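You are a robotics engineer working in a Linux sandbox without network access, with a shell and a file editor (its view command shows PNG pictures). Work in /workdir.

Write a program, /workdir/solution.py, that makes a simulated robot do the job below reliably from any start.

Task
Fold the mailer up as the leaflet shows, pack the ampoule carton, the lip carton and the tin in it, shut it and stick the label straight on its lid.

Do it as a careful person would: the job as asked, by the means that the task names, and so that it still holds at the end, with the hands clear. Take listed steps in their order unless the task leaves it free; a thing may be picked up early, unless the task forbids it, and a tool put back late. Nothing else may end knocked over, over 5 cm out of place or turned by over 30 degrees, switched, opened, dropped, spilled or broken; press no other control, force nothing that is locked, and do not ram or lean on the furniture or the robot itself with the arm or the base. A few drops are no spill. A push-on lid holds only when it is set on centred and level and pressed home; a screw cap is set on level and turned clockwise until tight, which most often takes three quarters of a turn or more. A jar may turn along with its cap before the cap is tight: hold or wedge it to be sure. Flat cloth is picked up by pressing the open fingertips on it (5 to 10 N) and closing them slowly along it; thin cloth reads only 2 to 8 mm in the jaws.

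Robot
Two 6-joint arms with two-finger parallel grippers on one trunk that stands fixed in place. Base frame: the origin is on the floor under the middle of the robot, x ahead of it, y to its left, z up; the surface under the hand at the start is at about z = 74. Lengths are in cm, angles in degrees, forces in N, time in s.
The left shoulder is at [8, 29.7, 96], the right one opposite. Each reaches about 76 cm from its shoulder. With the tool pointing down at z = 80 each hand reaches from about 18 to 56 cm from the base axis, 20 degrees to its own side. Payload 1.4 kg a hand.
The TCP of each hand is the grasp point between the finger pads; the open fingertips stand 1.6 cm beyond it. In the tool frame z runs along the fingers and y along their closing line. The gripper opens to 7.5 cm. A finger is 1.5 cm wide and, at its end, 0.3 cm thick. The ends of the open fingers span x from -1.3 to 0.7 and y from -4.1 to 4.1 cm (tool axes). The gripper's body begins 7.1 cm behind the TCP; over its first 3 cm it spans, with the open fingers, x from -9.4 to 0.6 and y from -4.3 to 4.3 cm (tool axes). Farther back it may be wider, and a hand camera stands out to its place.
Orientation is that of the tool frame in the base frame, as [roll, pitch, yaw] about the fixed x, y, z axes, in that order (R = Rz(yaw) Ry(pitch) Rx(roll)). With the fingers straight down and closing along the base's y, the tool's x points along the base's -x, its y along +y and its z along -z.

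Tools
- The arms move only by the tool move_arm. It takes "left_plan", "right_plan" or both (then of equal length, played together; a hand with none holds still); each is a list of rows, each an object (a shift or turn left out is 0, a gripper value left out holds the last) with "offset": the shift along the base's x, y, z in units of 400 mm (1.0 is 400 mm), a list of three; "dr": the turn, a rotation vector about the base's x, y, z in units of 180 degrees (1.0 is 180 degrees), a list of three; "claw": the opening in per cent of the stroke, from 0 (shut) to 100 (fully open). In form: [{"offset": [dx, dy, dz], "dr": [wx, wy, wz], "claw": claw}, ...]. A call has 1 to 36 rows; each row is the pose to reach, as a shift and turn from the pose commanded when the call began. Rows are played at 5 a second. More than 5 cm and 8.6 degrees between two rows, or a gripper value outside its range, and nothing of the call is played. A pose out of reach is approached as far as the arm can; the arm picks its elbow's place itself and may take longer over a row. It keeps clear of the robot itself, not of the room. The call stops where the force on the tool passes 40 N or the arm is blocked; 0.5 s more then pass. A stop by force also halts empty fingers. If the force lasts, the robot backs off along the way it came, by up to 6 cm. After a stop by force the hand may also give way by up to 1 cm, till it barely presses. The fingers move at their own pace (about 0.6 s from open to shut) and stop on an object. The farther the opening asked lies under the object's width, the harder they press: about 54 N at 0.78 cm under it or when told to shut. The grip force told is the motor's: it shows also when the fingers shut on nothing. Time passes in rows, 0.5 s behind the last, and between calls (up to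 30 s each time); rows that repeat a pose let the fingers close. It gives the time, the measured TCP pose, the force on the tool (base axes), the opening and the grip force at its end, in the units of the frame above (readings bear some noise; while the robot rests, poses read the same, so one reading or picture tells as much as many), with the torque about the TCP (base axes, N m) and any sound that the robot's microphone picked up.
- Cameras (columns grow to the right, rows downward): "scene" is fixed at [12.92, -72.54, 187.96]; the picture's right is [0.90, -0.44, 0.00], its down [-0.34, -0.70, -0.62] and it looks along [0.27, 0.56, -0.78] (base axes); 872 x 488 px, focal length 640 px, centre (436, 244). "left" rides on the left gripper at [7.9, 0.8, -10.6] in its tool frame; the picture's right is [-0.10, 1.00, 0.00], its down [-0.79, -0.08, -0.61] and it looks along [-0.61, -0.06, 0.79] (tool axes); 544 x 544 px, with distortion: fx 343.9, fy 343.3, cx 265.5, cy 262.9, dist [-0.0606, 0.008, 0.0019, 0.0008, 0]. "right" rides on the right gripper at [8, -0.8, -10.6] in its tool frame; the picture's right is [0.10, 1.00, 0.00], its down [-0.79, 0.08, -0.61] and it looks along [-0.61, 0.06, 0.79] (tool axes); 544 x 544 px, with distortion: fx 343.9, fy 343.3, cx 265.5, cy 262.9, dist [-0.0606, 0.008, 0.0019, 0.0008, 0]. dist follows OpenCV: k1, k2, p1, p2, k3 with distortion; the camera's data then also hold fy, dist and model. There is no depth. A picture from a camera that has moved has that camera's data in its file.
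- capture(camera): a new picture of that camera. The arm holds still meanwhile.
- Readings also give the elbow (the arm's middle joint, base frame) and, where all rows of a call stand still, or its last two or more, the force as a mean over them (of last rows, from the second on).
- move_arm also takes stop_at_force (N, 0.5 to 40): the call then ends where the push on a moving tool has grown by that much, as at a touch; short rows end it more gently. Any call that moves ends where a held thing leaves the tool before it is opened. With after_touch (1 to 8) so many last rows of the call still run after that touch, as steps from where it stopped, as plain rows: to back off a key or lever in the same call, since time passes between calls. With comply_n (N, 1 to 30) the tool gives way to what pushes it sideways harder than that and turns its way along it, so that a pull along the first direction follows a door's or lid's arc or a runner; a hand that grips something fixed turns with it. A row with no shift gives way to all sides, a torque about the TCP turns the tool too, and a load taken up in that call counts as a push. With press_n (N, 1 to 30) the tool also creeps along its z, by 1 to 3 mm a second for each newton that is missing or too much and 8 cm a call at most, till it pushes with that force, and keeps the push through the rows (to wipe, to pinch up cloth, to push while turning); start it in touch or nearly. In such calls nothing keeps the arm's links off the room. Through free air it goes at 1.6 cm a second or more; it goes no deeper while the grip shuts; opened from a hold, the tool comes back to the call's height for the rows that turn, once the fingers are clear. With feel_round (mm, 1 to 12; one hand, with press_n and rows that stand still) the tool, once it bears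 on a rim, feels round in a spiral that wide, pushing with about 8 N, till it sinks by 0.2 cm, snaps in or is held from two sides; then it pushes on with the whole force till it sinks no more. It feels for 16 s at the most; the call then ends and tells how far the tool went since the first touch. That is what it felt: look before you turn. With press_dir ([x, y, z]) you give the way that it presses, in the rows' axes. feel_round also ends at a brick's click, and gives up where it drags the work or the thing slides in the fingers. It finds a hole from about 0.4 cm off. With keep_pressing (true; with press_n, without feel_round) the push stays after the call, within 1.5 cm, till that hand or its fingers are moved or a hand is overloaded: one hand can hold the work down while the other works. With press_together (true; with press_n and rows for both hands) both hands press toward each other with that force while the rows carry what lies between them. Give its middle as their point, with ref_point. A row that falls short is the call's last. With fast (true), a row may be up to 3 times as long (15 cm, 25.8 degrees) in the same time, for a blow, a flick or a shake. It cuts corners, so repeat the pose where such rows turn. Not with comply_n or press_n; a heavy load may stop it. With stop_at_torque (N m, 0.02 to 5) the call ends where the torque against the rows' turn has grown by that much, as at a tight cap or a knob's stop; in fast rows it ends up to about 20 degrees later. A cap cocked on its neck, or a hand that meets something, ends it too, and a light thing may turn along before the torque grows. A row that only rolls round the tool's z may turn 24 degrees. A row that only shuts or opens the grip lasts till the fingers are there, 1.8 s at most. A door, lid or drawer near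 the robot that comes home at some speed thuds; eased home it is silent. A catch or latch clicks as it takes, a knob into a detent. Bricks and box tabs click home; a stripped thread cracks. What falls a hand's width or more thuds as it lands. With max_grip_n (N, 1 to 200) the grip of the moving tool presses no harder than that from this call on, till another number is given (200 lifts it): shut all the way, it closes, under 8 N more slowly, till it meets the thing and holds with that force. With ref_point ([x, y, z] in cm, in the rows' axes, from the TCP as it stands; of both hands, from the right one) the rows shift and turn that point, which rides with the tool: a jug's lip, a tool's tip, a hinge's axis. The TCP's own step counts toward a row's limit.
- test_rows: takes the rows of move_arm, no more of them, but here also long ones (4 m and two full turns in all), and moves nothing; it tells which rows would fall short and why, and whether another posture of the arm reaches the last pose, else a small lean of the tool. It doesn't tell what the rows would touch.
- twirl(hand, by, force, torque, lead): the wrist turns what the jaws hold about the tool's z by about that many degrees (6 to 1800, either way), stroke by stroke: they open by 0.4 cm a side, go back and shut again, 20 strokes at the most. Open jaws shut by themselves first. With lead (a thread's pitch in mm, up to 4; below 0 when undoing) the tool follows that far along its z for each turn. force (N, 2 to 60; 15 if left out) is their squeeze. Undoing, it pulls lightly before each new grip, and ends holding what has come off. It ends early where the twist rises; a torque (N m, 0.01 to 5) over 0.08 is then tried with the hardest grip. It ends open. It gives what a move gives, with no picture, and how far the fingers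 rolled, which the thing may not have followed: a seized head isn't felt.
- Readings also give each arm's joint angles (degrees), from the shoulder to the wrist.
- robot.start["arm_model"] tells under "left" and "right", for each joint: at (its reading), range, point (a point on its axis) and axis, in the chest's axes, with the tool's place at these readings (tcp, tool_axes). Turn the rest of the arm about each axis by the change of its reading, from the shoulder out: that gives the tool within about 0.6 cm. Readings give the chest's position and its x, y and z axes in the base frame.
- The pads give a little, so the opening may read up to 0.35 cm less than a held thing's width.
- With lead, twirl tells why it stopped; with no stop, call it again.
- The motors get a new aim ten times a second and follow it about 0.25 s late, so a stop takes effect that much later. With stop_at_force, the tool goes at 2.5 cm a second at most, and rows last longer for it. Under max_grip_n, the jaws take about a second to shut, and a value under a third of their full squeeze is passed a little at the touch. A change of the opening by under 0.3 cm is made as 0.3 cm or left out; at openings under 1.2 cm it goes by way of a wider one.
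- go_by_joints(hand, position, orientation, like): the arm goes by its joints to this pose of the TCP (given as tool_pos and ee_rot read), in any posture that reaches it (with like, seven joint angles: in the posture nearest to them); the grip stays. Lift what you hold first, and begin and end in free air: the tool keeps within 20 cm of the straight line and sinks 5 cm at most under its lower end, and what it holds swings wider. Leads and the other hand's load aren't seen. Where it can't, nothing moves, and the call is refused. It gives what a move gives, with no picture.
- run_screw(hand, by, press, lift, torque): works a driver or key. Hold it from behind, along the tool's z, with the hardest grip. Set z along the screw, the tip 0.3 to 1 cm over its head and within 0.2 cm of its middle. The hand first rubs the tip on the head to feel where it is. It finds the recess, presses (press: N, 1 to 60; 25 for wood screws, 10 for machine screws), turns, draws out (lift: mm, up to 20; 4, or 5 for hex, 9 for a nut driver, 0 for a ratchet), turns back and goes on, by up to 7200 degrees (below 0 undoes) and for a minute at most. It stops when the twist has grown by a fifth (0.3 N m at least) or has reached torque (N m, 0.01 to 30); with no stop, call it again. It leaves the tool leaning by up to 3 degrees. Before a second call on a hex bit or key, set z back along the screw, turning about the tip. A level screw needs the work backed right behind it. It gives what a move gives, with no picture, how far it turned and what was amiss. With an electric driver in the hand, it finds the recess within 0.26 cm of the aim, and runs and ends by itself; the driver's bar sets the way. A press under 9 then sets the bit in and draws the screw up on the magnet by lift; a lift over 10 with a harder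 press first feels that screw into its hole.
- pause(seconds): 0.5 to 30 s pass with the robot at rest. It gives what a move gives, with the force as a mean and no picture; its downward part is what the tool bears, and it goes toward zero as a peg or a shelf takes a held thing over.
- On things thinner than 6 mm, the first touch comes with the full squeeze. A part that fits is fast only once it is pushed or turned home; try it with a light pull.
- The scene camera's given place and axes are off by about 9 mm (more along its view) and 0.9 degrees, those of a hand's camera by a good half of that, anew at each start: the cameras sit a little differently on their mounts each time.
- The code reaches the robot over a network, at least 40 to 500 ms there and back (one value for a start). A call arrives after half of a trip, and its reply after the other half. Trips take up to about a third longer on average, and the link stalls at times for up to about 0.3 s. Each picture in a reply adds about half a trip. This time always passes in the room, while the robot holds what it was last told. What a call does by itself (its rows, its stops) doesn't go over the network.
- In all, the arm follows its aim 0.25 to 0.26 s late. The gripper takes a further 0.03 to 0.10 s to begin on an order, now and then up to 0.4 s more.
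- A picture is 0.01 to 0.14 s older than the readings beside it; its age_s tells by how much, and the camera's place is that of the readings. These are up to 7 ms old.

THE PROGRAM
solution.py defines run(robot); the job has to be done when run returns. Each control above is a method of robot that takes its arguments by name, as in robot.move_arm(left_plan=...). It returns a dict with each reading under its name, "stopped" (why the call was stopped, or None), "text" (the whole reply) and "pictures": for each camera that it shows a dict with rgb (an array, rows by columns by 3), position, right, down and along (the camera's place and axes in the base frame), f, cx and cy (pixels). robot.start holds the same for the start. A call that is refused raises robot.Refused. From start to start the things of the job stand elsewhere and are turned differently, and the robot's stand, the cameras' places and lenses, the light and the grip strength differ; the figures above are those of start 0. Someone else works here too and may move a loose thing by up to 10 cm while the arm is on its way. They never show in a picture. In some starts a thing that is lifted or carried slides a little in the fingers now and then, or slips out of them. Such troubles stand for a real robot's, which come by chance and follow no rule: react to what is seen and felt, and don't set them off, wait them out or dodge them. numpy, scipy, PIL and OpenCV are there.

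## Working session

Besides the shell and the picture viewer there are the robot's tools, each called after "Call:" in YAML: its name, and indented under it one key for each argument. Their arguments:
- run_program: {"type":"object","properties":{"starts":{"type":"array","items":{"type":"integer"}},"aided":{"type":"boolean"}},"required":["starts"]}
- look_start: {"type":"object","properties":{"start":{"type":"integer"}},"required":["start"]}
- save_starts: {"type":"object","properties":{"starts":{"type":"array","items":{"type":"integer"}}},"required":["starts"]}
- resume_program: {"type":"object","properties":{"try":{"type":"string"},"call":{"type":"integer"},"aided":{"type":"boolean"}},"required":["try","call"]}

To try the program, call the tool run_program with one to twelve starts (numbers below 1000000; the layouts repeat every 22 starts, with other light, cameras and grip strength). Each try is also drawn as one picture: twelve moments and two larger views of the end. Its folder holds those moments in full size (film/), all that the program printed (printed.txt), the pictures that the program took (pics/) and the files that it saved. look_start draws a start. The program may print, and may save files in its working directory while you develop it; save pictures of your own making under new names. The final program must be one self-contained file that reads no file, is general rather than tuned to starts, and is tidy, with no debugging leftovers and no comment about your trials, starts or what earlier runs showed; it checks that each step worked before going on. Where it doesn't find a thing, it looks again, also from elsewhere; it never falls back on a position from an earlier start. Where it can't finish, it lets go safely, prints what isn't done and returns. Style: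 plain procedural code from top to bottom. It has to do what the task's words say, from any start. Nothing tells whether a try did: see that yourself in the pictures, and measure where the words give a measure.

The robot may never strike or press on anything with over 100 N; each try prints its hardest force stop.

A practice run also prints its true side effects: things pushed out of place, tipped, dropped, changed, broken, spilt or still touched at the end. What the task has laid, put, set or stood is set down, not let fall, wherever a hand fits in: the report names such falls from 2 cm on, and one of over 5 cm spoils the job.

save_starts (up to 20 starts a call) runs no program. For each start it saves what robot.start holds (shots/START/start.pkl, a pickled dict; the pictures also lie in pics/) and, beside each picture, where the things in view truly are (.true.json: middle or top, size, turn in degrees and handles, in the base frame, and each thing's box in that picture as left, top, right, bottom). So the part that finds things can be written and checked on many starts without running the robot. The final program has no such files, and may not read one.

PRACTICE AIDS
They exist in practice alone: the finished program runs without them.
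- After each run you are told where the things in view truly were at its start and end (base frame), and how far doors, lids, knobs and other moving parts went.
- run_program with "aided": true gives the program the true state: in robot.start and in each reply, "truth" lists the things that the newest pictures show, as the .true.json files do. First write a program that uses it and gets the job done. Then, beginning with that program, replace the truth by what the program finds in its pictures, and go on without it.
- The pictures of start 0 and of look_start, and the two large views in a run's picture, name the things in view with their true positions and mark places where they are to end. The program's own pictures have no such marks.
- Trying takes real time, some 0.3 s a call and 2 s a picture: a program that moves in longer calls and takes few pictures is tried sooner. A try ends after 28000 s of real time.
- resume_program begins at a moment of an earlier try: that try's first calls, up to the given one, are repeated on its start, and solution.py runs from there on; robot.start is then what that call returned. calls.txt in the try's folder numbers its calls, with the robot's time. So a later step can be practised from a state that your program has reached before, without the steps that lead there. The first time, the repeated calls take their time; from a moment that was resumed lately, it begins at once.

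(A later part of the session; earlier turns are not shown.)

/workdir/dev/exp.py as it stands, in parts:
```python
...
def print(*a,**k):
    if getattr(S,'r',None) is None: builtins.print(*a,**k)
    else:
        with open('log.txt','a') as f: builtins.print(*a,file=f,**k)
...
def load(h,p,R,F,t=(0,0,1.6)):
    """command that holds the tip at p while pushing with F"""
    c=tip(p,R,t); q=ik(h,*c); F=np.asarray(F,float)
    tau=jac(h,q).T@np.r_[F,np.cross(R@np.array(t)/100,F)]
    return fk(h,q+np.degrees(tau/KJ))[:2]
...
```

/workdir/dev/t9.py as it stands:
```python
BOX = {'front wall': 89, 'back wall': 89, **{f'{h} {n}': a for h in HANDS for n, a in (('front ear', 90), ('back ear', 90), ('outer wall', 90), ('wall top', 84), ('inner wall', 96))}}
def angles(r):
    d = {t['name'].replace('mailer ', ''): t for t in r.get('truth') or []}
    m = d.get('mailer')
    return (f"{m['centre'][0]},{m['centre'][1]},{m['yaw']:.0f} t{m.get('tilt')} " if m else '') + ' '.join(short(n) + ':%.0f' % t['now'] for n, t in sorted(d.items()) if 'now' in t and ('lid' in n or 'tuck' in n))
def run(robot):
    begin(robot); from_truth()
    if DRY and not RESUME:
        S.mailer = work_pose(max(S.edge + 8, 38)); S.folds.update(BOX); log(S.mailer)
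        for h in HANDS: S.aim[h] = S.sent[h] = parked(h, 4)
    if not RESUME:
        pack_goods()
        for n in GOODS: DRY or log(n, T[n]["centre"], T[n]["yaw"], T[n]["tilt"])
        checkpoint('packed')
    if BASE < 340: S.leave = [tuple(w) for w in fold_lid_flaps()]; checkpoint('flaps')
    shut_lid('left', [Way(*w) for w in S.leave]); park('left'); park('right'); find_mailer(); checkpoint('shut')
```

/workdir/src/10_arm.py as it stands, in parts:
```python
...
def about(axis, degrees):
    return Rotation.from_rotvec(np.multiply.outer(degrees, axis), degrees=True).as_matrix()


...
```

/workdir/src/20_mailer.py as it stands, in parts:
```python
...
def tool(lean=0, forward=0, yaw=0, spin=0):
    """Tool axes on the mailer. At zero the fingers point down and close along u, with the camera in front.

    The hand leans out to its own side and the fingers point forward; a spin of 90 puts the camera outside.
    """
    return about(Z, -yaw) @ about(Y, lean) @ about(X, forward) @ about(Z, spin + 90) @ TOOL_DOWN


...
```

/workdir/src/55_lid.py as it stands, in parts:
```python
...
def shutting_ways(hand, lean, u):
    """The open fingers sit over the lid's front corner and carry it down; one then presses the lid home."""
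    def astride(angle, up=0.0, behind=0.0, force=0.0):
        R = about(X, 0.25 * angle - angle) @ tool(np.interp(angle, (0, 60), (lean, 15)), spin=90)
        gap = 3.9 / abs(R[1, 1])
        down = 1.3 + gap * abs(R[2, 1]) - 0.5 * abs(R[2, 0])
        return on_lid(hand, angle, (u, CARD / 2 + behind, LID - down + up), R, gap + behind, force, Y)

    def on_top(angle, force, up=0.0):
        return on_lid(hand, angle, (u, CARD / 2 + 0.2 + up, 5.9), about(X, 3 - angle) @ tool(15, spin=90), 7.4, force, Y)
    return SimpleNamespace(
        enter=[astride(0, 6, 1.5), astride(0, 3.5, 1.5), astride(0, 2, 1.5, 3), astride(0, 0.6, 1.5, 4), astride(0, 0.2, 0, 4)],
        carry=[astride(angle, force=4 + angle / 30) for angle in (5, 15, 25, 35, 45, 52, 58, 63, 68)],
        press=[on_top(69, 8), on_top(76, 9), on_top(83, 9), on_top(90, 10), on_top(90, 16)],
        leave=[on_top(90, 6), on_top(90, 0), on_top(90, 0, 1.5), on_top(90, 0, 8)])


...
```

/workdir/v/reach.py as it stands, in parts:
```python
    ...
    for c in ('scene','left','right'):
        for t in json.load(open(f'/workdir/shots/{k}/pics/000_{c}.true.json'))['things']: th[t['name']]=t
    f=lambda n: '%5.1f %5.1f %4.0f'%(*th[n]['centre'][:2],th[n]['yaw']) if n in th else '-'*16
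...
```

Call:
resume_program:
  try: "053_start1"
  call: 316
  aided: true

```text
start 1: the program ran to its end; ended at 634 s after 84 calls; force stops 0; side effects: none; picture: runs/058_start1/film.png
truly, at the start (base frame, cm): mailer middle [40.7, -3.7, 74.1], turned -99.0 degrees; ampoule carton middle [54.5, 28.5, 75.2], turned -88.0 degrees; mailer inside top [41.1, -3.8, 74.3], turned -99.0 degrees; lip carton middle [36.5, 28.5, 75.2], turned -88.0 degrees; tin middle [43.8, 28.5, 75.2], turned -90.0 degrees; label middle [47.0, -42.6, 81.5], turned -90.0 degrees; label feeder middle [51.3, -42.6, 77.7], turned -90.0 degrees; mailer right inner wall middle [37.5, -24.7, 74.1], turned to 0.0 degrees (shut 90.0, open 0.0); mailer right wall top middle [38.1, -21.0, 74.1], turned to 0.0 degrees (shut 90.0, open 0.0); goods tray middle [47.0, 28.5, 74.6], turned -90.0 degrees; mailer right outer wall middle [38.7, -17.3, 74.1], turned to -0.0 degrees (shut 90.0, open 0.0); mailer right front ear middle [30.0, -14.8, 74.1], turned to -0.0 degrees (shut 90.0, open 0.0); mailer right back ear middle [47.6, -17.4, 74.1], turned to 0.0 degrees (shut 90.0, open 0.0); mailer left inner wall middle [43.9, 17.2, 74.1], turned to 0.0 degrees (shut 90.0, open 0.0); mailer left front ear middle [33.8, 10.0, 74.1], turned to -0.0 degrees (shut 90.0, open 0.0); mailer left wall top middle [43.4, 13.6, 74.1], turned to 0.0 degrees (shut 90.0, open 0.0)
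truly, at the end (base frame, cm): mailer middle [38.7, -6.9, 74.1], turned -93.0 degrees; ampoule carton middle [39.8, -6.5, 75.1], turned 178.0 degrees; lip carton middle [39.7, -6.2, 76.7], turned -4.0 degrees; label middle [47.0, -42.6, 81.5], turned -90.0 degrees; mailer right lid wing middle [37.8, -15.5, 82.1], turned to 103.2 degrees (shut 90.0, open 0.0); mailer right wall top middle [38.1, -16.9, 81.0], turned to 81.6 degrees (shut 90.0, open 0.0); mailer right outer wall middle [38.1, -17.2, 77.6], turned to 89.7 degrees (shut 90.0, open 0.0); mailer right inner wall middle [38.2, -16.5, 77.7], turned to 97.8 degrees (shut 90.0, open 0.0); mailer tuck flap middle [32.4, -6.5, 86.2], turned to 55.1 degrees (shut 90.0, open 0.0); mailer lid middle [39.8, -6.9, 84.1], turned to 53.6 degrees (shut 90.0, open 0.0); goods tray middle [47.0, 28.4, 74.6], turned -90.0 degrees; mailer front wall middle [33.1, -6.5, 77.5], turned to 90.9 degrees (shut 90.0, open 0.0); mailer left wall top middle [39.3, 3.1, 81.0], turned to 80.9 degrees (shut 90.0, open 0.0); mailer left lid wing middle [38.9, 2.3, 82.1], turned to 89.9 degrees (shut 90.0, open 0.0); mailer back wall middle [44.3, -7.2, 77.6], turned to 91.1 degrees (shut 90.0, open 0.0); mailer left outer wall middle [39.4, 3.5, 77.6], turned to 89.7 degrees (shut 90.0, open 0.0)
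truly, parts that move: mailer right inner wall turns from 90 (shut) to 0 (open) degrees: 0 at the start, 0 to 98 on the way, 97.8 at the end; mailer right wall top turns from 90 (shut) to 0 (open) degrees: 0 at the start, 0 to 81.6 on the way, 81.6 at the end; mailer right outer wall turns from 90 (shut) to 0 (open) degrees: -0 at the start, -0 to 89.7 on the way, 89.7 at the end; mailer right front ear turns from 90 (shut) to 0 (open) degrees: -0 at the start, -0 to 89.5 on the way, 89.5 at the end; mailer right back ear turns from 90 (shut) to 0 (open) degrees: 0 at the start, 0 to 0 on the way, 0 at the end; mailer left inner wall turns from 90 (shut) to 0 (open) degrees: 0 at the start, 0 to 98.4 on the way, 98.4 at the end; mailer left front ear turns from 90 (shut) to 0 (open) degrees: -0 at the start, -0 to 89.5 on the way, 89.5 at the end; mailer left wall top turns from 90 (shut) to 0 (open) degrees: 0 at the start, 0 to 80.9 on the way, 80.9 at the end
```

```bash
cd /workdir && dev/lg - | grep -v lead_round | cut -c1-130 | tail -42
```

```text
  choose wing_ways r {'lean': 60, 's': 5.2} cost 5.7 margin 5 q3 74 strain 2 room 0.6 (0.0s) cloud 0.6 ball 49 row 16/23 at [ 9.  
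#338 cap r 37.8,-7.3,-91 t0 llW:2 l:-1 rlW:0 tf:63
#339 pinch_fold r tip 12.8 10.0 12.1 err 0.0 0.2 -0.0 F 2 3 -0 g4.76 | 37.8,-7.3,-91 t0 llW:2 l:-1 rlW:0 tf:63
#350 pinch_fold r tip 7.1 4.5 11.9 err 0.4 -0.0 -0.2 F 4 4 -2 g2.68 | 37.6,-7.4,-91 t0 llW:2 l:-2 rlW:134 tf:63
#351 pinch_fold r tip 7.1 5.4 11.8 err 0.5 -0.2 -0.3 F 3 -2 2 g0.48 | 37.6,-7.4,-91 t0 llW:2 l:-2 rlW:172 tf:63
#352 let_lid_go l tip 7.5 6.0 11.9 err 0.1 0.1 -0.0 F 1 1 2 g3.52 | 37.8,-7.1,-93 t0 llW:1 l:-2 rlW:172 tf:63
#353 let_lid_go l tip 15.9 6.0 16.4 err 0.1 0.0 0.0 F -2 -2 -2 g3.52 | 37.8,-7.1,-93 t0 llW:1 l:-2 rlW:172 tf:63
#355 cap l 37.8,-7.1,-93 t0 llW:1 l:-2 rlW:172 tf:63
#356 pinch_fold l tip 12.8 9.6 12.3 err 0.0 -0.1 0.1 F 2 0 3 g4.68 | 38.0,-6.9,-94 t0 llW:1 l:-2 rlW:172 tf:63
#367 pinch_fold l tip 7.3 5.0 11.7 err 0.6 0.4 -0.5 F 3 2 0 g2.46 | 37.9,-6.8,-93 t0 llW:134 l:-2 rlW:172 tf:63
#368 pinch_fold l tip 7.3 5.8 11.6 err 0.6 0.2 -0.5 F 2 -1 1 g0.48 | 37.8,-7.0,-93 t0 llW:172 l:-2 rlW:172 tf:63
#369 fold_lid_flaps l tip 16.3 4.4 14.8 err 0.0 -0.0 -0.2 F -1 -1 -2 g4.66 | 38.0,-6.9,-94 t0 llW:90 l:-2 rlW:172 tf:63
#370 cap l 38.0,-6.9,-94 t0 llW:90 l:-2 rlW:172 tf:63
== CHECKPOINT flaps call 370 t=589.7
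#372 cap l 38.0,-6.9,-94 t0 llW:90 l:-2 rlW:172 tf:63
#373 shut_lid l tip 4.0 4.7 22.7 err 0.0 0.0 -0.2 F 3 -5 -2 g5.26 | 38.0,-6.9,-94 t0 llW:90 l:-2 rlW:172 tf:63
#374 shut_lid l tip 4.0 4.8 20.6 err -0.0 0.1 0.3 F -2 7 3 g5.26 | 38.0,-6.9,-94 t0 llW:90 l:-2 rlW:172 tf:67
#375 shut_lid l tip 4.1 4.4 18.2 err 0.1 -0.3 -0.7 F -0 2 4 g5.26 | 38.0,-6.9,-94 t0 llW:90 l:-2 rlW:172 tf:94
#376 shut_lid r tip 16.2 5.0 15.4 err -0.0 -0.1 -0.0 F -3 -5 0 g4.74 | 38.3,-6.9,-93 t0 llW:90 l:-0 rlW:104 tf:94
#377 shut_lid l tip 4.2 3.9 16.5 err 0.2 -0.8 -1.0 F -1 1 4 g5.28 | 38.3,-6.9,-93 t0 llW:90 l:4 rlW:104 tf:110
#378 shut_lid l tip 4.1 3.4 16.4 err 0.1 -0.5 -0.7 F -3 5 3 g3.98 | 38.3,-6.9,-93 t0 llW:90 l:5 rlW:103 tf:115
#379 shut_lid l tip 4.1 2.9 16.2 err 0.1 -0.2 -0.3 F 1 -2 1 g3.96 | 38.3,-6.9,-93 t0 llW:90 l:7 rlW:103 tf:115
#380 shut_lid l tip 4.0 2.1 15.9 err 0.0 0.5 0.2 F -2 4 5 g3.96 | 38.3,-6.9,-93 t0 llW:90 l:11 rlW:103 tf:115
#381 shut_lid l tip 3.9 1.2 15.4 err -0.1 0.9 0.9 F -1 4 7 g3.96 | 38.3,-6.9,-93 t0 llW:90 l:17 rlW:103 tf:115
#382 shut_lid l tip 3.9 -0.7 13.4 err -0.1 0.1 0.2 F -2 3 5 g4.32 | 38.3,-6.9,-93 t0 llW:90 l:34 rlW:103 tf:112
#383 shut_lid l tip 4.0 -2.1 11.7 err -0.0 -0.6 -0.0 F 0 -1 7 g4.64 | 38.3,-6.9,-93 t0 llW:90 l:50 rlW:103 tf:101
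#384 shut_lid l tip 4.0 -3.0 9.6 err 0.0 -1.2 -1.0 F 2 -3 4 g4.84 | 38.3,-6.9,-93 t0 llW:90 l:67 rlW:103 tf:91
#385 shut_lid l tip 4.1 -3.2 8.1 err 0.1 -1.3 -1.5 F -1 1 4 g5.46 | 38.4,-6.9,-93 t0 llW:90 l:79 rlW:103 tf:70
#386 shut_lid l tip 4.3 -3.3 7.4 err 0.3 -1.4 -1.4 F 1 -1 4 g5.76 | 38.4,-6.9,-93 t0 llW:90 l:84 rlW:103 tf:63
#387 shut_lid l tip 4.3 -3.3 7.0 err 0.3 -1.6 -1.0 F -2 -1 9 g6.16 | 38.4,-6.9,-93 t0 llW:90 l:86 rlW:103 tf:55
#388 shut_lid l tip 4.3 -3.6 7.6 err 0.3 -0.3 -1.6 F 2 -4 2 g7.44 | 38.7,-6.8,-93 t0 llW:90 l:86 rlW:103 tf:55
#389 shut_lid l tip 4.2 -3.6 7.5 err 0.2 -0.0 -1.0 F -3 3 9 g7.44 | 38.7,-6.8,-93 t0 llW:90 l:86 rlW:103 tf:54
#390 shut_lid l tip 4.1 -3.7 7.4 err 0.1 0.0 -0.4 F -2 1 11 g7.44 | 38.7,-6.8,-93 t0 llW:90 l:86 rlW:103 tf:52
#391 shut_lid l tip 4.1 -3.7 7.3 err 0.1 0.1 0.2 F -1 1 15 g7.42 | 38.7,-6.8,-93 t0 llW:90 l:86 rlW:103 tf:49
#392 shut_lid l tip 4.2 -3.8 7.2 err 0.2 0.1 0.1 F -1 -1 18 g7.44 | 38.7,-6.8,-93 t0 llW:90 l:87 rlW:103 tf:48
#393 shut_lid l tip 4.0 -3.7 7.4 err 0.0 0.2 0.3 F 3 -3 4 g7.44 | 38.7,-6.8,-93 t0 llW:90 l:87 rlW:103 tf:47
#394 shut_lid l tip 3.9 -3.4 7.8 err -0.1 0.5 0.7 F 2 -2 -0 g7.44 | 38.7,-6.9,-93 t0 llW:90 l:84 rlW:103 tf:50
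#395 shut_lid l tip 3.8 -3.3 8.9 err -0.2 0.6 0.3 F 1 -0 -1 g7.44 | 38.7,-6.9,-93 t0 llW:90 l:73 rlW:103 tf:51
#396 shut_lid l tip 4.2 -3.6 15.2 err 0.2 0.2 0.1 F -0 -1 -3 g7.44 | 38.7,-6.9,-93 t0 llW:90 l:54 rlW:103 tf:55
#397 cap l 38.7,-6.9,-93 t0 llW:90 l:54 rlW:103 tf:55
#400 cap s 38.7,-6.9,-93 t0 llW:90 l:54 rlW:103 tf:55
== CHECKPOINT shut call 400 t=633.6
```

```bash
cd /workdir && python3 - <<'EOF'
p='src/55_lid.py'; s=open(p).read()
s=s.replace("R = about(X, 0.25 * angle - angle) @ tool(np.interp(angle, (0, 60), (lean, 15)), spin=90)","R = about(X, -min(angle + 8, 28)) @ tool(np.interp(angle, (0, 30), (lean, 20)), spin=90)")
s=s.replace("CARD / 2 + 0.2 + up, 5.9), about(X, 3 - angle) @ tool(15, spin=90)","CARD / 2 + 0.2 + up, 7.4), about(X, 6 - angle) @ tool(20, spin=90)")
s=s.replace("carry=[astride(angle, force=4 + angle / 30) for angle in (5, 15, 25, 35, 45, 52, 58, 63, 68)]","carry=[astride(angle, force=np.interp(angle, (15, 35), (5, 2.5))) for angle in (5, 15, 25, 35, 45, 52, 58, 63, 68)]")
s=s.replace("press=[on_top(69, 8), on_top(76, 9), on_top(83, 9), on_top(90, 10), on_top(90, 16)]","press=[on_top(70, 7), on_top(76, 8), on_top(83, 8), on_top(90, 10), on_top(90, 16)]")
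open(p,'w').write(s)
EOF
dev/mk dev/t9.py -r runs/058_start1/cp_flaps.pkl -d 1 -v
```

```text
--- start 1
  choose shut_lid l {'lean': 45, 'u': 2} cost 0.3 margin 22 q3 52 strain 7 room 6.3 (0.0s) 
dry ok 47.4 s 30 calls 3 looks
```

Call:
resume_program:
  try: "058_start1"
  call: 370
  aided: true

```text
start 1: the program ran to its end; ended at 638 s after 31 calls; force stops 0; side effects: none; picture: runs/059_start1/film.png
truly, at the start (base frame, cm): mailer middle [40.7, -3.7, 74.1], turned -99.0 degrees; ampoule carton middle [54.5, 28.5, 75.2], turned -88.0 degrees; mailer inside top [41.1, -3.8, 74.3], turned -99.0 degrees; lip carton middle [36.5, 28.5, 75.2], turned -88.0 degrees; tin middle [43.8, 28.5, 75.2], turned -90.0 degrees; label middle [47.0, -42.6, 81.5], turned -90.0 degrees; label feeder middle [51.3, -42.6, 77.7], turned -90.0 degrees; mailer right inner wall middle [37.5, -24.7, 74.1], turned to 0.0 degrees (shut 90.0, open 0.0); mailer right wall top middle [38.1, -21.0, 74.1], turned to 0.0 degrees (shut 90.0, open 0.0); goods tray middle [47.0, 28.5, 74.6], turned -90.0 degrees; mailer right outer wall middle [38.7, -17.3, 74.1], turned to -0.0 degrees (shut 90.0, open 0.0); mailer right front ear middle [30.0, -14.8, 74.1], turned to -0.0 degrees (shut 90.0, open 0.0); mailer right back ear middle [47.6, -17.4, 74.1], turned to 0.0 degrees (shut 90.0, open 0.0); mailer left inner wall middle [43.9, 17.2, 74.1], turned to 0.0 degrees (shut 90.0, open 0.0); mailer left front ear middle [33.8, 10.0, 74.1], turned to -0.0 degrees (shut 90.0, open 0.0); mailer left wall top middle [43.4, 13.6, 74.1], turned to 0.0 degrees (shut 90.0, open 0.0)
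truly, at the end (base frame, cm): label middle [47.0, -42.6, 81.5], turned -90.0 degrees; mailer right wall top middle [35.9, -16.6, 81.0], turned to 81.7 degrees (shut 90.0, open 0.0); mailer right front ear middle [32.8, -16.4, 77.4], turned to 89.5 degrees (shut 90.0, open 0.0); mailer right outer wall middle [35.9, -16.9, 77.6], turned to 89.7 degrees (shut 90.0, open 0.0); mailer right inner wall middle [36.0, -16.2, 77.7], turned to 97.6 degrees (shut 90.0, open 0.0); mailer right lid wing middle [36.2, -15.2, 78.3], turned to 103.2 degrees (shut 90.0, open 0.0); mailer lid middle [36.4, -6.6, 80.7], turned to 91.4 degrees (shut 90.0, open 0.0); goods tray middle [47.0, 28.4, 74.6], turned -90.0 degrees; mailer front wall middle [30.7, -6.3, 77.5], turned to 89.3 degrees (shut 90.0, open 0.0); mailer tuck flap middle [31.0, -6.3, 77.4], turned to 88.3 degrees (shut 90.0, open 0.0); mailer left wall top middle [36.9, 3.5, 81.0], turned to 81.0 degrees (shut 90.0, open 0.0); mailer back wall middle [42.0, -6.8, 77.6], turned to 91.1 degrees (shut 90.0, open 0.0); mailer left front ear middle [33.7, 3.6, 77.4], turned to 89.6 degrees (shut 90.0, open 0.0); mailer left outer wall middle [36.9, 3.8, 77.6], turned to 89.7 degrees (shut 90.0, open 0.0); mailer left inner wall middle [36.9, 3.1, 77.7], turned to 98.3 degrees (shut 90.0, open 0.0); mailer left lid wing middle [37.0, 2.6, 78.2], turned to 89.9 degrees (shut 90.0, open 0.0)
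truly, parts that move: mailer right inner wall turns from 90 (shut) to 0 (open) degrees: 0 at the start, 0 to 98 on the way, 97.6 at the end; mailer right wall top turns from 90 (shut) to 0 (open) degrees: 0 at the start, 0 to 81.7 on the way, 81.7 at the end; mailer right outer wall turns from 90 (shut) to 0 (open) degrees: -0 at the start, -0 to 89.7 on the way, 89.7 at the end; mailer right front ear turns from 90 (shut) to 0 (open) degrees: -0 at the start, -0 to 89.5 on the way, 89.5 at the end; mailer right back ear turns from 90 (shut) to 0 (open) degrees: 0 at the start, 0 to 89.5 on the way, 89.5 at the end; mailer left inner wall turns from 90 (shut) to 0 (open) degrees: 0 at the start, 0 to 98.4 on the way, 98.3 at the end; mailer left front ear turns from 90 (shut) to 0 (open) degrees: -0 at the start, -0 to 89.6 on the way, 89.6 at the end; mailer left wall top turns from 90 (shut) to 0 (open) degrees: 0 at the start, 0 to 81 on the way, 81 at the end
```

```bash
cd /workdir && dev/lg - | grep -v lead_round | cut -c1-130 | tail -32
```

```text
runs/059_start1
#372 cap l 38.0,-6.9,-94 t0 llW:90 l:-2 rlW:172 tf:63
#373 shut_lid l tip 2.1 4.6 22.5 err 0.1 -0.1 -0.3 F 3 -7 -3 g5.26 | 38.0,-6.9,-94 t0 llW:90 l:-2 rlW:172 tf:63
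#374 shut_lid l tip 2.0 4.8 20.3 err -0.0 0.1 0.1 F -2 7 2 g5.56 | 38.0,-6.9,-94 t0 llW:90 l:-2 rlW:172 tf:66
#375 shut_lid l tip 2.1 4.7 18.1 err 0.1 -0.0 -0.6 F -0 1 4 g5.56 | 38.0,-6.9,-94 t0 llW:90 l:-2 rlW:172 tf:91
#376 shut_lid r tip 16.3 5.0 15.3 err 0.0 -0.1 -0.1 F -3 -5 -1 g4.68 | 38.2,-6.8,-94 t0 llW:90 l:0 rlW:104 tf:90
#377 shut_lid l tip 2.3 3.9 16.4 err 0.3 -0.8 -1.0 F -1 2 4 g5.56 | 38.2,-6.8,-94 t0 llW:90 l:5 rlW:104 tf:107
   TEXT stopped in row 3 (left hand): the held thing left the tool; the commanded p [] [-0.1, 0.6, 0.4] [0.3, 0.8, 0.6]
#379 shut_lid l tip 2.4 3.2 16.1 err 0.4 -0.7 -0.8 F -0 -0 1 g3.78 | 38.2,-6.8,-94 t0 llW:90 l:7 rlW:103 tf:115
#380 shut_lid l tip 2.5 2.1 15.4 err 0.5 -1.1 -0.8 F -1 2 6 g3.98 | 38.1,-6.8,-94 t0 llW:90 l:15 rlW:103 tf:112
#381 shut_lid l tip 2.3 1.5 14.8 err 0.3 -0.2 -0.4 F 4 -5 3 g4.28 | 38.1,-6.8,-94 t0 llW:90 l:17 rlW:103 tf:115
#382 shut_lid l tip 2.2 0.6 14.3 err 0.2 0.1 0.1 F -2 6 6 g4.28 | 38.1,-6.8,-94 t0 llW:90 l:24 rlW:103 tf:115
#383 shut_lid l tip 2.1 -0.6 13.3 err 0.1 0.2 0.2 F -3 4 5 g4.28 | 38.1,-6.8,-94 t0 llW:90 l:34 rlW:103 tf:115
#384 shut_lid l tip 2.1 -1.5 12.2 err 0.1 0.2 0.4 F -3 3 4 g4.28 | 38.1,-6.8,-94 t0 llW:90 l:44 rlW:103 tf:115
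#385 shut_lid l tip 2.1 -2.1 11.2 err 0.1 0.1 0.3 F -1 2 4 g4.28 | 38.1,-6.8,-94 t0 llW:90 l:51 rlW:103 tf:114
#386 shut_lid l tip 2.2 -2.7 10.2 err 0.2 -0.1 0.1 F -2 2 3 g4.28 | 38.1,-6.8,-94 t0 llW:90 l:60 rlW:103 tf:112
#387 shut_lid l tip 2.1 -3.0 9.3 err 0.1 -0.2 0.0 F -1 1 4 g4.28 | 38.1,-6.8,-94 t0 llW:90 l:66 rlW:103 tf:112
#388 shut_lid l tip 2.2 -3.1 8.7 err 0.2 -0.1 0.1 F 2 -2 9 g4.52 | 38.2,-6.8,-94 t0 llW:90 l:70 rlW:103 tf:111
#389 shut_lid l tip 2.4 -3.8 8.9 err 0.4 0.9 -0.5 F 3 -1 5 g7.4 | 36.4,-6.6,-93 t0 llW:90 l:63 rlW:103 tf:104
#390 shut_lid l tip 2.3 -4.5 7.5 err 0.3 0.6 -1.2 F -1 1 5 g7.4 | 36.4,-6.5,-93 t0 llW:90 l:83 rlW:103 tf:96
#391 shut_lid l tip 2.3 -4.5 6.8 err 0.3 0.7 -1.0 F -1 2 7 g7.4 | 36.4,-6.5,-93 t0 llW:90 l:91 rlW:103 tf:88
#392 shut_lid l tip 2.2 -4.6 6.7 err 0.2 0.8 -0.2 F -1 2 12 g7.38 | 36.4,-6.5,-93 t0 llW:90 l:91 rlW:103 tf:88
#393 shut_lid l tip 2.4 -4.7 6.6 err 0.4 0.6 -0.4 F 0 1 16 g7.4 | 36.4,-6.5,-93 t0 llW:90 l:91 rlW:103 tf:88
#394 shut_lid l tip 2.2 -4.5 6.8 err 0.2 0.8 -0.1 F 1 0 4 g7.38 | 36.4,-6.5,-93 t0 llW:90 l:91 rlW:103 tf:88
#395 shut_lid l tip 2.0 -4.5 7.0 err 0.0 0.8 0.1 F -2 2 -1 g7.38 | 36.4,-6.6,-93 t0 llW:90 l:91 rlW:103 tf:88
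#396 shut_lid l tip 2.1 -5.3 8.2 err 0.1 0.1 -0.2 F 0 -1 -2 g7.36 | 36.4,-6.6,-93 t0 llW:90 l:91 rlW:103 tf:88
#397 shut_lid l tip 2.1 -5.3 14.8 err 0.1 0.1 -0.1 F -0 1 -2 g7.36 | 36.4,-6.6,-93 t0 llW:90 l:91 tf:88
#398 cap l 36.4,-6.6,-93 t0 llW:90 l:91 tf:88
#401 cap s 36.4,-6.6,-93 t0 l:91 rlW:103 tf:88
== CHECKPOINT shut call 401 t=637.4
```

```bash
cd /workdir && python3 - <<'EOF'
p='src/55_lid.py'; s=open(p).read()
s=s.replace("about(X, 6 - angle) @ tool(20, spin=90), 7.4, force, Y)","about(X, -7 - angle) @ tool(20, spin=90), 4.4, force, Y)")
open(p,'w').write(s)
import json,glob
for c in ('scene','right'):
    for t in json.load(open(f'shots/1/pics/000_{c}.true.json'))['things']:
        if 'label' in t['name'] or 'inside' in t['name']: print(c,t)
d=json.load(open('shots/1/pics/000_scene.true.json')); print({k:v for k,v in d.items() if k!='things'})
for k in range(22):
    ts=sum((json.load(open(f'shots/{k}/pics/000_{c}.true.json'))['things'] for c in ('scene','right','left')),[])
    T={t['name']:t for t in ts}
    print(k,T['label']['centre'],T['label']['yaw'],T['label'].get('size'), 'mailer',T['mailer']['centre'][:2],T['mailer']['yaw'], 'tray',T.get('goods tray',{}).get('centre'))
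EOF
ls v | tail -30
```

```text
scene {'name': 'mailer inside', 'top': [41.1, -3.8, 74.3], 'size': [16.2, 8.6], 'yaw': -99.0}
scene {'name': 'label', 'centre': [47.0, -42.6, 81.5], 'size': [6.0, 8.0, 0.0], 'yaw': -90.0, 'tilt': 0, 'foot_top_z': [81.4, 81.6], 'box': [673, 202, 715, 249]}
scene {'name': 'label feeder', 'centre': [51.3, -42.6, 77.7], 'size': [12.0, 11.8, 7.5], 'yaw': -90.0, 'tilt': 0, 'foot_top_z': [74.0, 81.5], 'box': [638, 169, 729, 243]}
right {'name': 'mailer inside', 'top': [41.1, -3.8, 74.3], 'size': [16.2, 8.6], 'yaw': -99.0}
right {'name': 'label', 'centre': [47.0, -42.6, 81.5], 'size': [6.0, 8.0, 0.0], 'yaw': -90.0, 'tilt': 0, 'foot_top_z': [81.4, 81.6], 'box': [232, 281, 293, 337]}
right {'name': 'label feeder', 'centre': [51.3, -42.6, 77.7], 'size': [12.0, 11.8, 7.5], 'yaw': -90.0, 'tilt': 0, 'foot_top_z': [74.0, 81.5], 'box': [207, 262, 316, 368]}
{'time_s': 0.0}
0 [50.7, -33.2, 81.5] -111.0 [6.0, 8.0, 0.0] mailer [41.0, 0.2] -74.0 tray [52.0, 38.5, 74.6]
1 [47.0, -42.6, 81.5] -90.0 [6.0, 8.0, 0.0] mailer [40.7, -3.7] -99.0 tray [47.0, 28.5, 74.6]
2 [41.7, -43.3, 81.5] -69.0 [6.0, 8.0, 0.0] mailer [33.9, -6.2] -92.0 tray None
3 [41.6, -39.6, 81.5] -84.0 [6.0, 8.0, 0.0] mailer [33.4, -3.6] -97.0 tray [39.3, 30.9, 74.6]
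4 [47.1, -34.2, 81.5] -70.0 [6.0, 8.0, 0.0] mailer [38.0, 5.7] -65.0 tray [47.3, 38.9, 74.6]
5 [51.3, -42.8, 81.5] -88.0 [6.0, 8.0, 0.0] mailer [44.5, -6.1] -65.0 tray [51.7, 28.7, 74.6]
6 [56.7, -49.5, 81.5] -88.0 [6.0, 8.0, 0.0] mailer [49.0, -19.3] -46.0 tray None
7 [51.3, -34.9, 81.5] -87.0 [6.0, 8.0, 0.0] mailer [46.5, 5.7] -103.0 tray [52.0, 38.5, 74.6]
8 [41.4, -33.4, 81.5] -70.0 [6.0, 8.0, 0.0] mailer [34.8, 1.2] -107.0 tray [42.5, 38.3, 74.6]
9 [42.1, -36.4, 81.5] -92.0 [6.0, 8.0, 0.0] mailer [32.8, 0.9] -99.0 tray None
10 [41.8, -27.6, 81.5] -81.0 [6.0, 8.0, 0.0] mailer [41.5, 10.0] 138.0 tray [42.2, 43.2, 74.6]
11 [47.3, -34.1, 81.5] -83.0 [6.0, 8.0, 0.0] mailer [47.5, 4.0] 141.0 tray [41.2, 38.0, 74.6]
12 [55.8, -28.7, 81.5] -79.0 [6.0, 8.0, 0.0] mailer [47.5, 3.6] -51.0 tray None
13 [46.1, -43.4, 81.5] -93.0 [6.0, 8.0, 0.0] mailer [39.2, -7.3] -85.0 tray None
14 [42.3, -46.7, 81.5] -100.0 [6.0, 8.0, 0.0] mailer [34.9, -8.5] -114.0 tray [42.0, 23.5, 74.6]
15 [41.0, -38.1, 81.5] -79.0 [6.0, 8.0, 0.0] mailer [39.1, -0.8] -144.0 tray [42.0, 33.5, 74.6]
16 [45.7, -34.3, 81.5] -93.0 [6.0, 8.0, 0.0] mailer [41.1, -0.4] -86.0 tray [45.2, 33.6, 74.6]
17 [47.2, -43.5, 81.5] -115.0 [6.0, 8.0, 0.0] mailer [39.3, -9.8] -70.0 tray None
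18 [47.0, -36.0, 81.5] -71.0 [6.0, 8.0, 0.0] mailer [38.3, 7.3] -58.0 tray [43.9, 39.8, 74.6]
19 [46.3, -35.6, 81.5] -87.0 [6.0, 8.0, 0.0] mailer [38.8, 5.8] -109.0 tray None
20 [45.9, -29.1, 81.5] -95.0 [6.0, 8.0, 0.0] mailer [47.5, 1.1] 9.0 tray [47.0, 43.5, 74.6]
21 [56.9, -31.7, 81.5] -93.0 [6.0, 8.0, 0.0] mailer [47.3, 1.8] -95.0 tray None
a.png
b.png
defl.py
lay.py
leaf.png
qs.py
reach.py
rect.py
sc0.png
sc12.png
sc18.png
sc6.png
top.py
```

```bash
cd /workdir
python3 - <<'EOF'
from PIL import Image
import glob
a=Image.open('/workdir/shots/1/pics/000_right.png').crop((180,240,340,400)).resize((640,640),Image.LANCZOS)
b=Image.open('/workdir/shots/1/pics/000_scene.png').crop((610,140,760,290)).resize((640,640),Image.LANCZOS)
im=Image.new('RGB',(1280,640)); im.paste(a,(0,0)); im.paste(b,(640,0)); im.save('/workdir/v/a.png')
EOF
```

```text
(no output)
```

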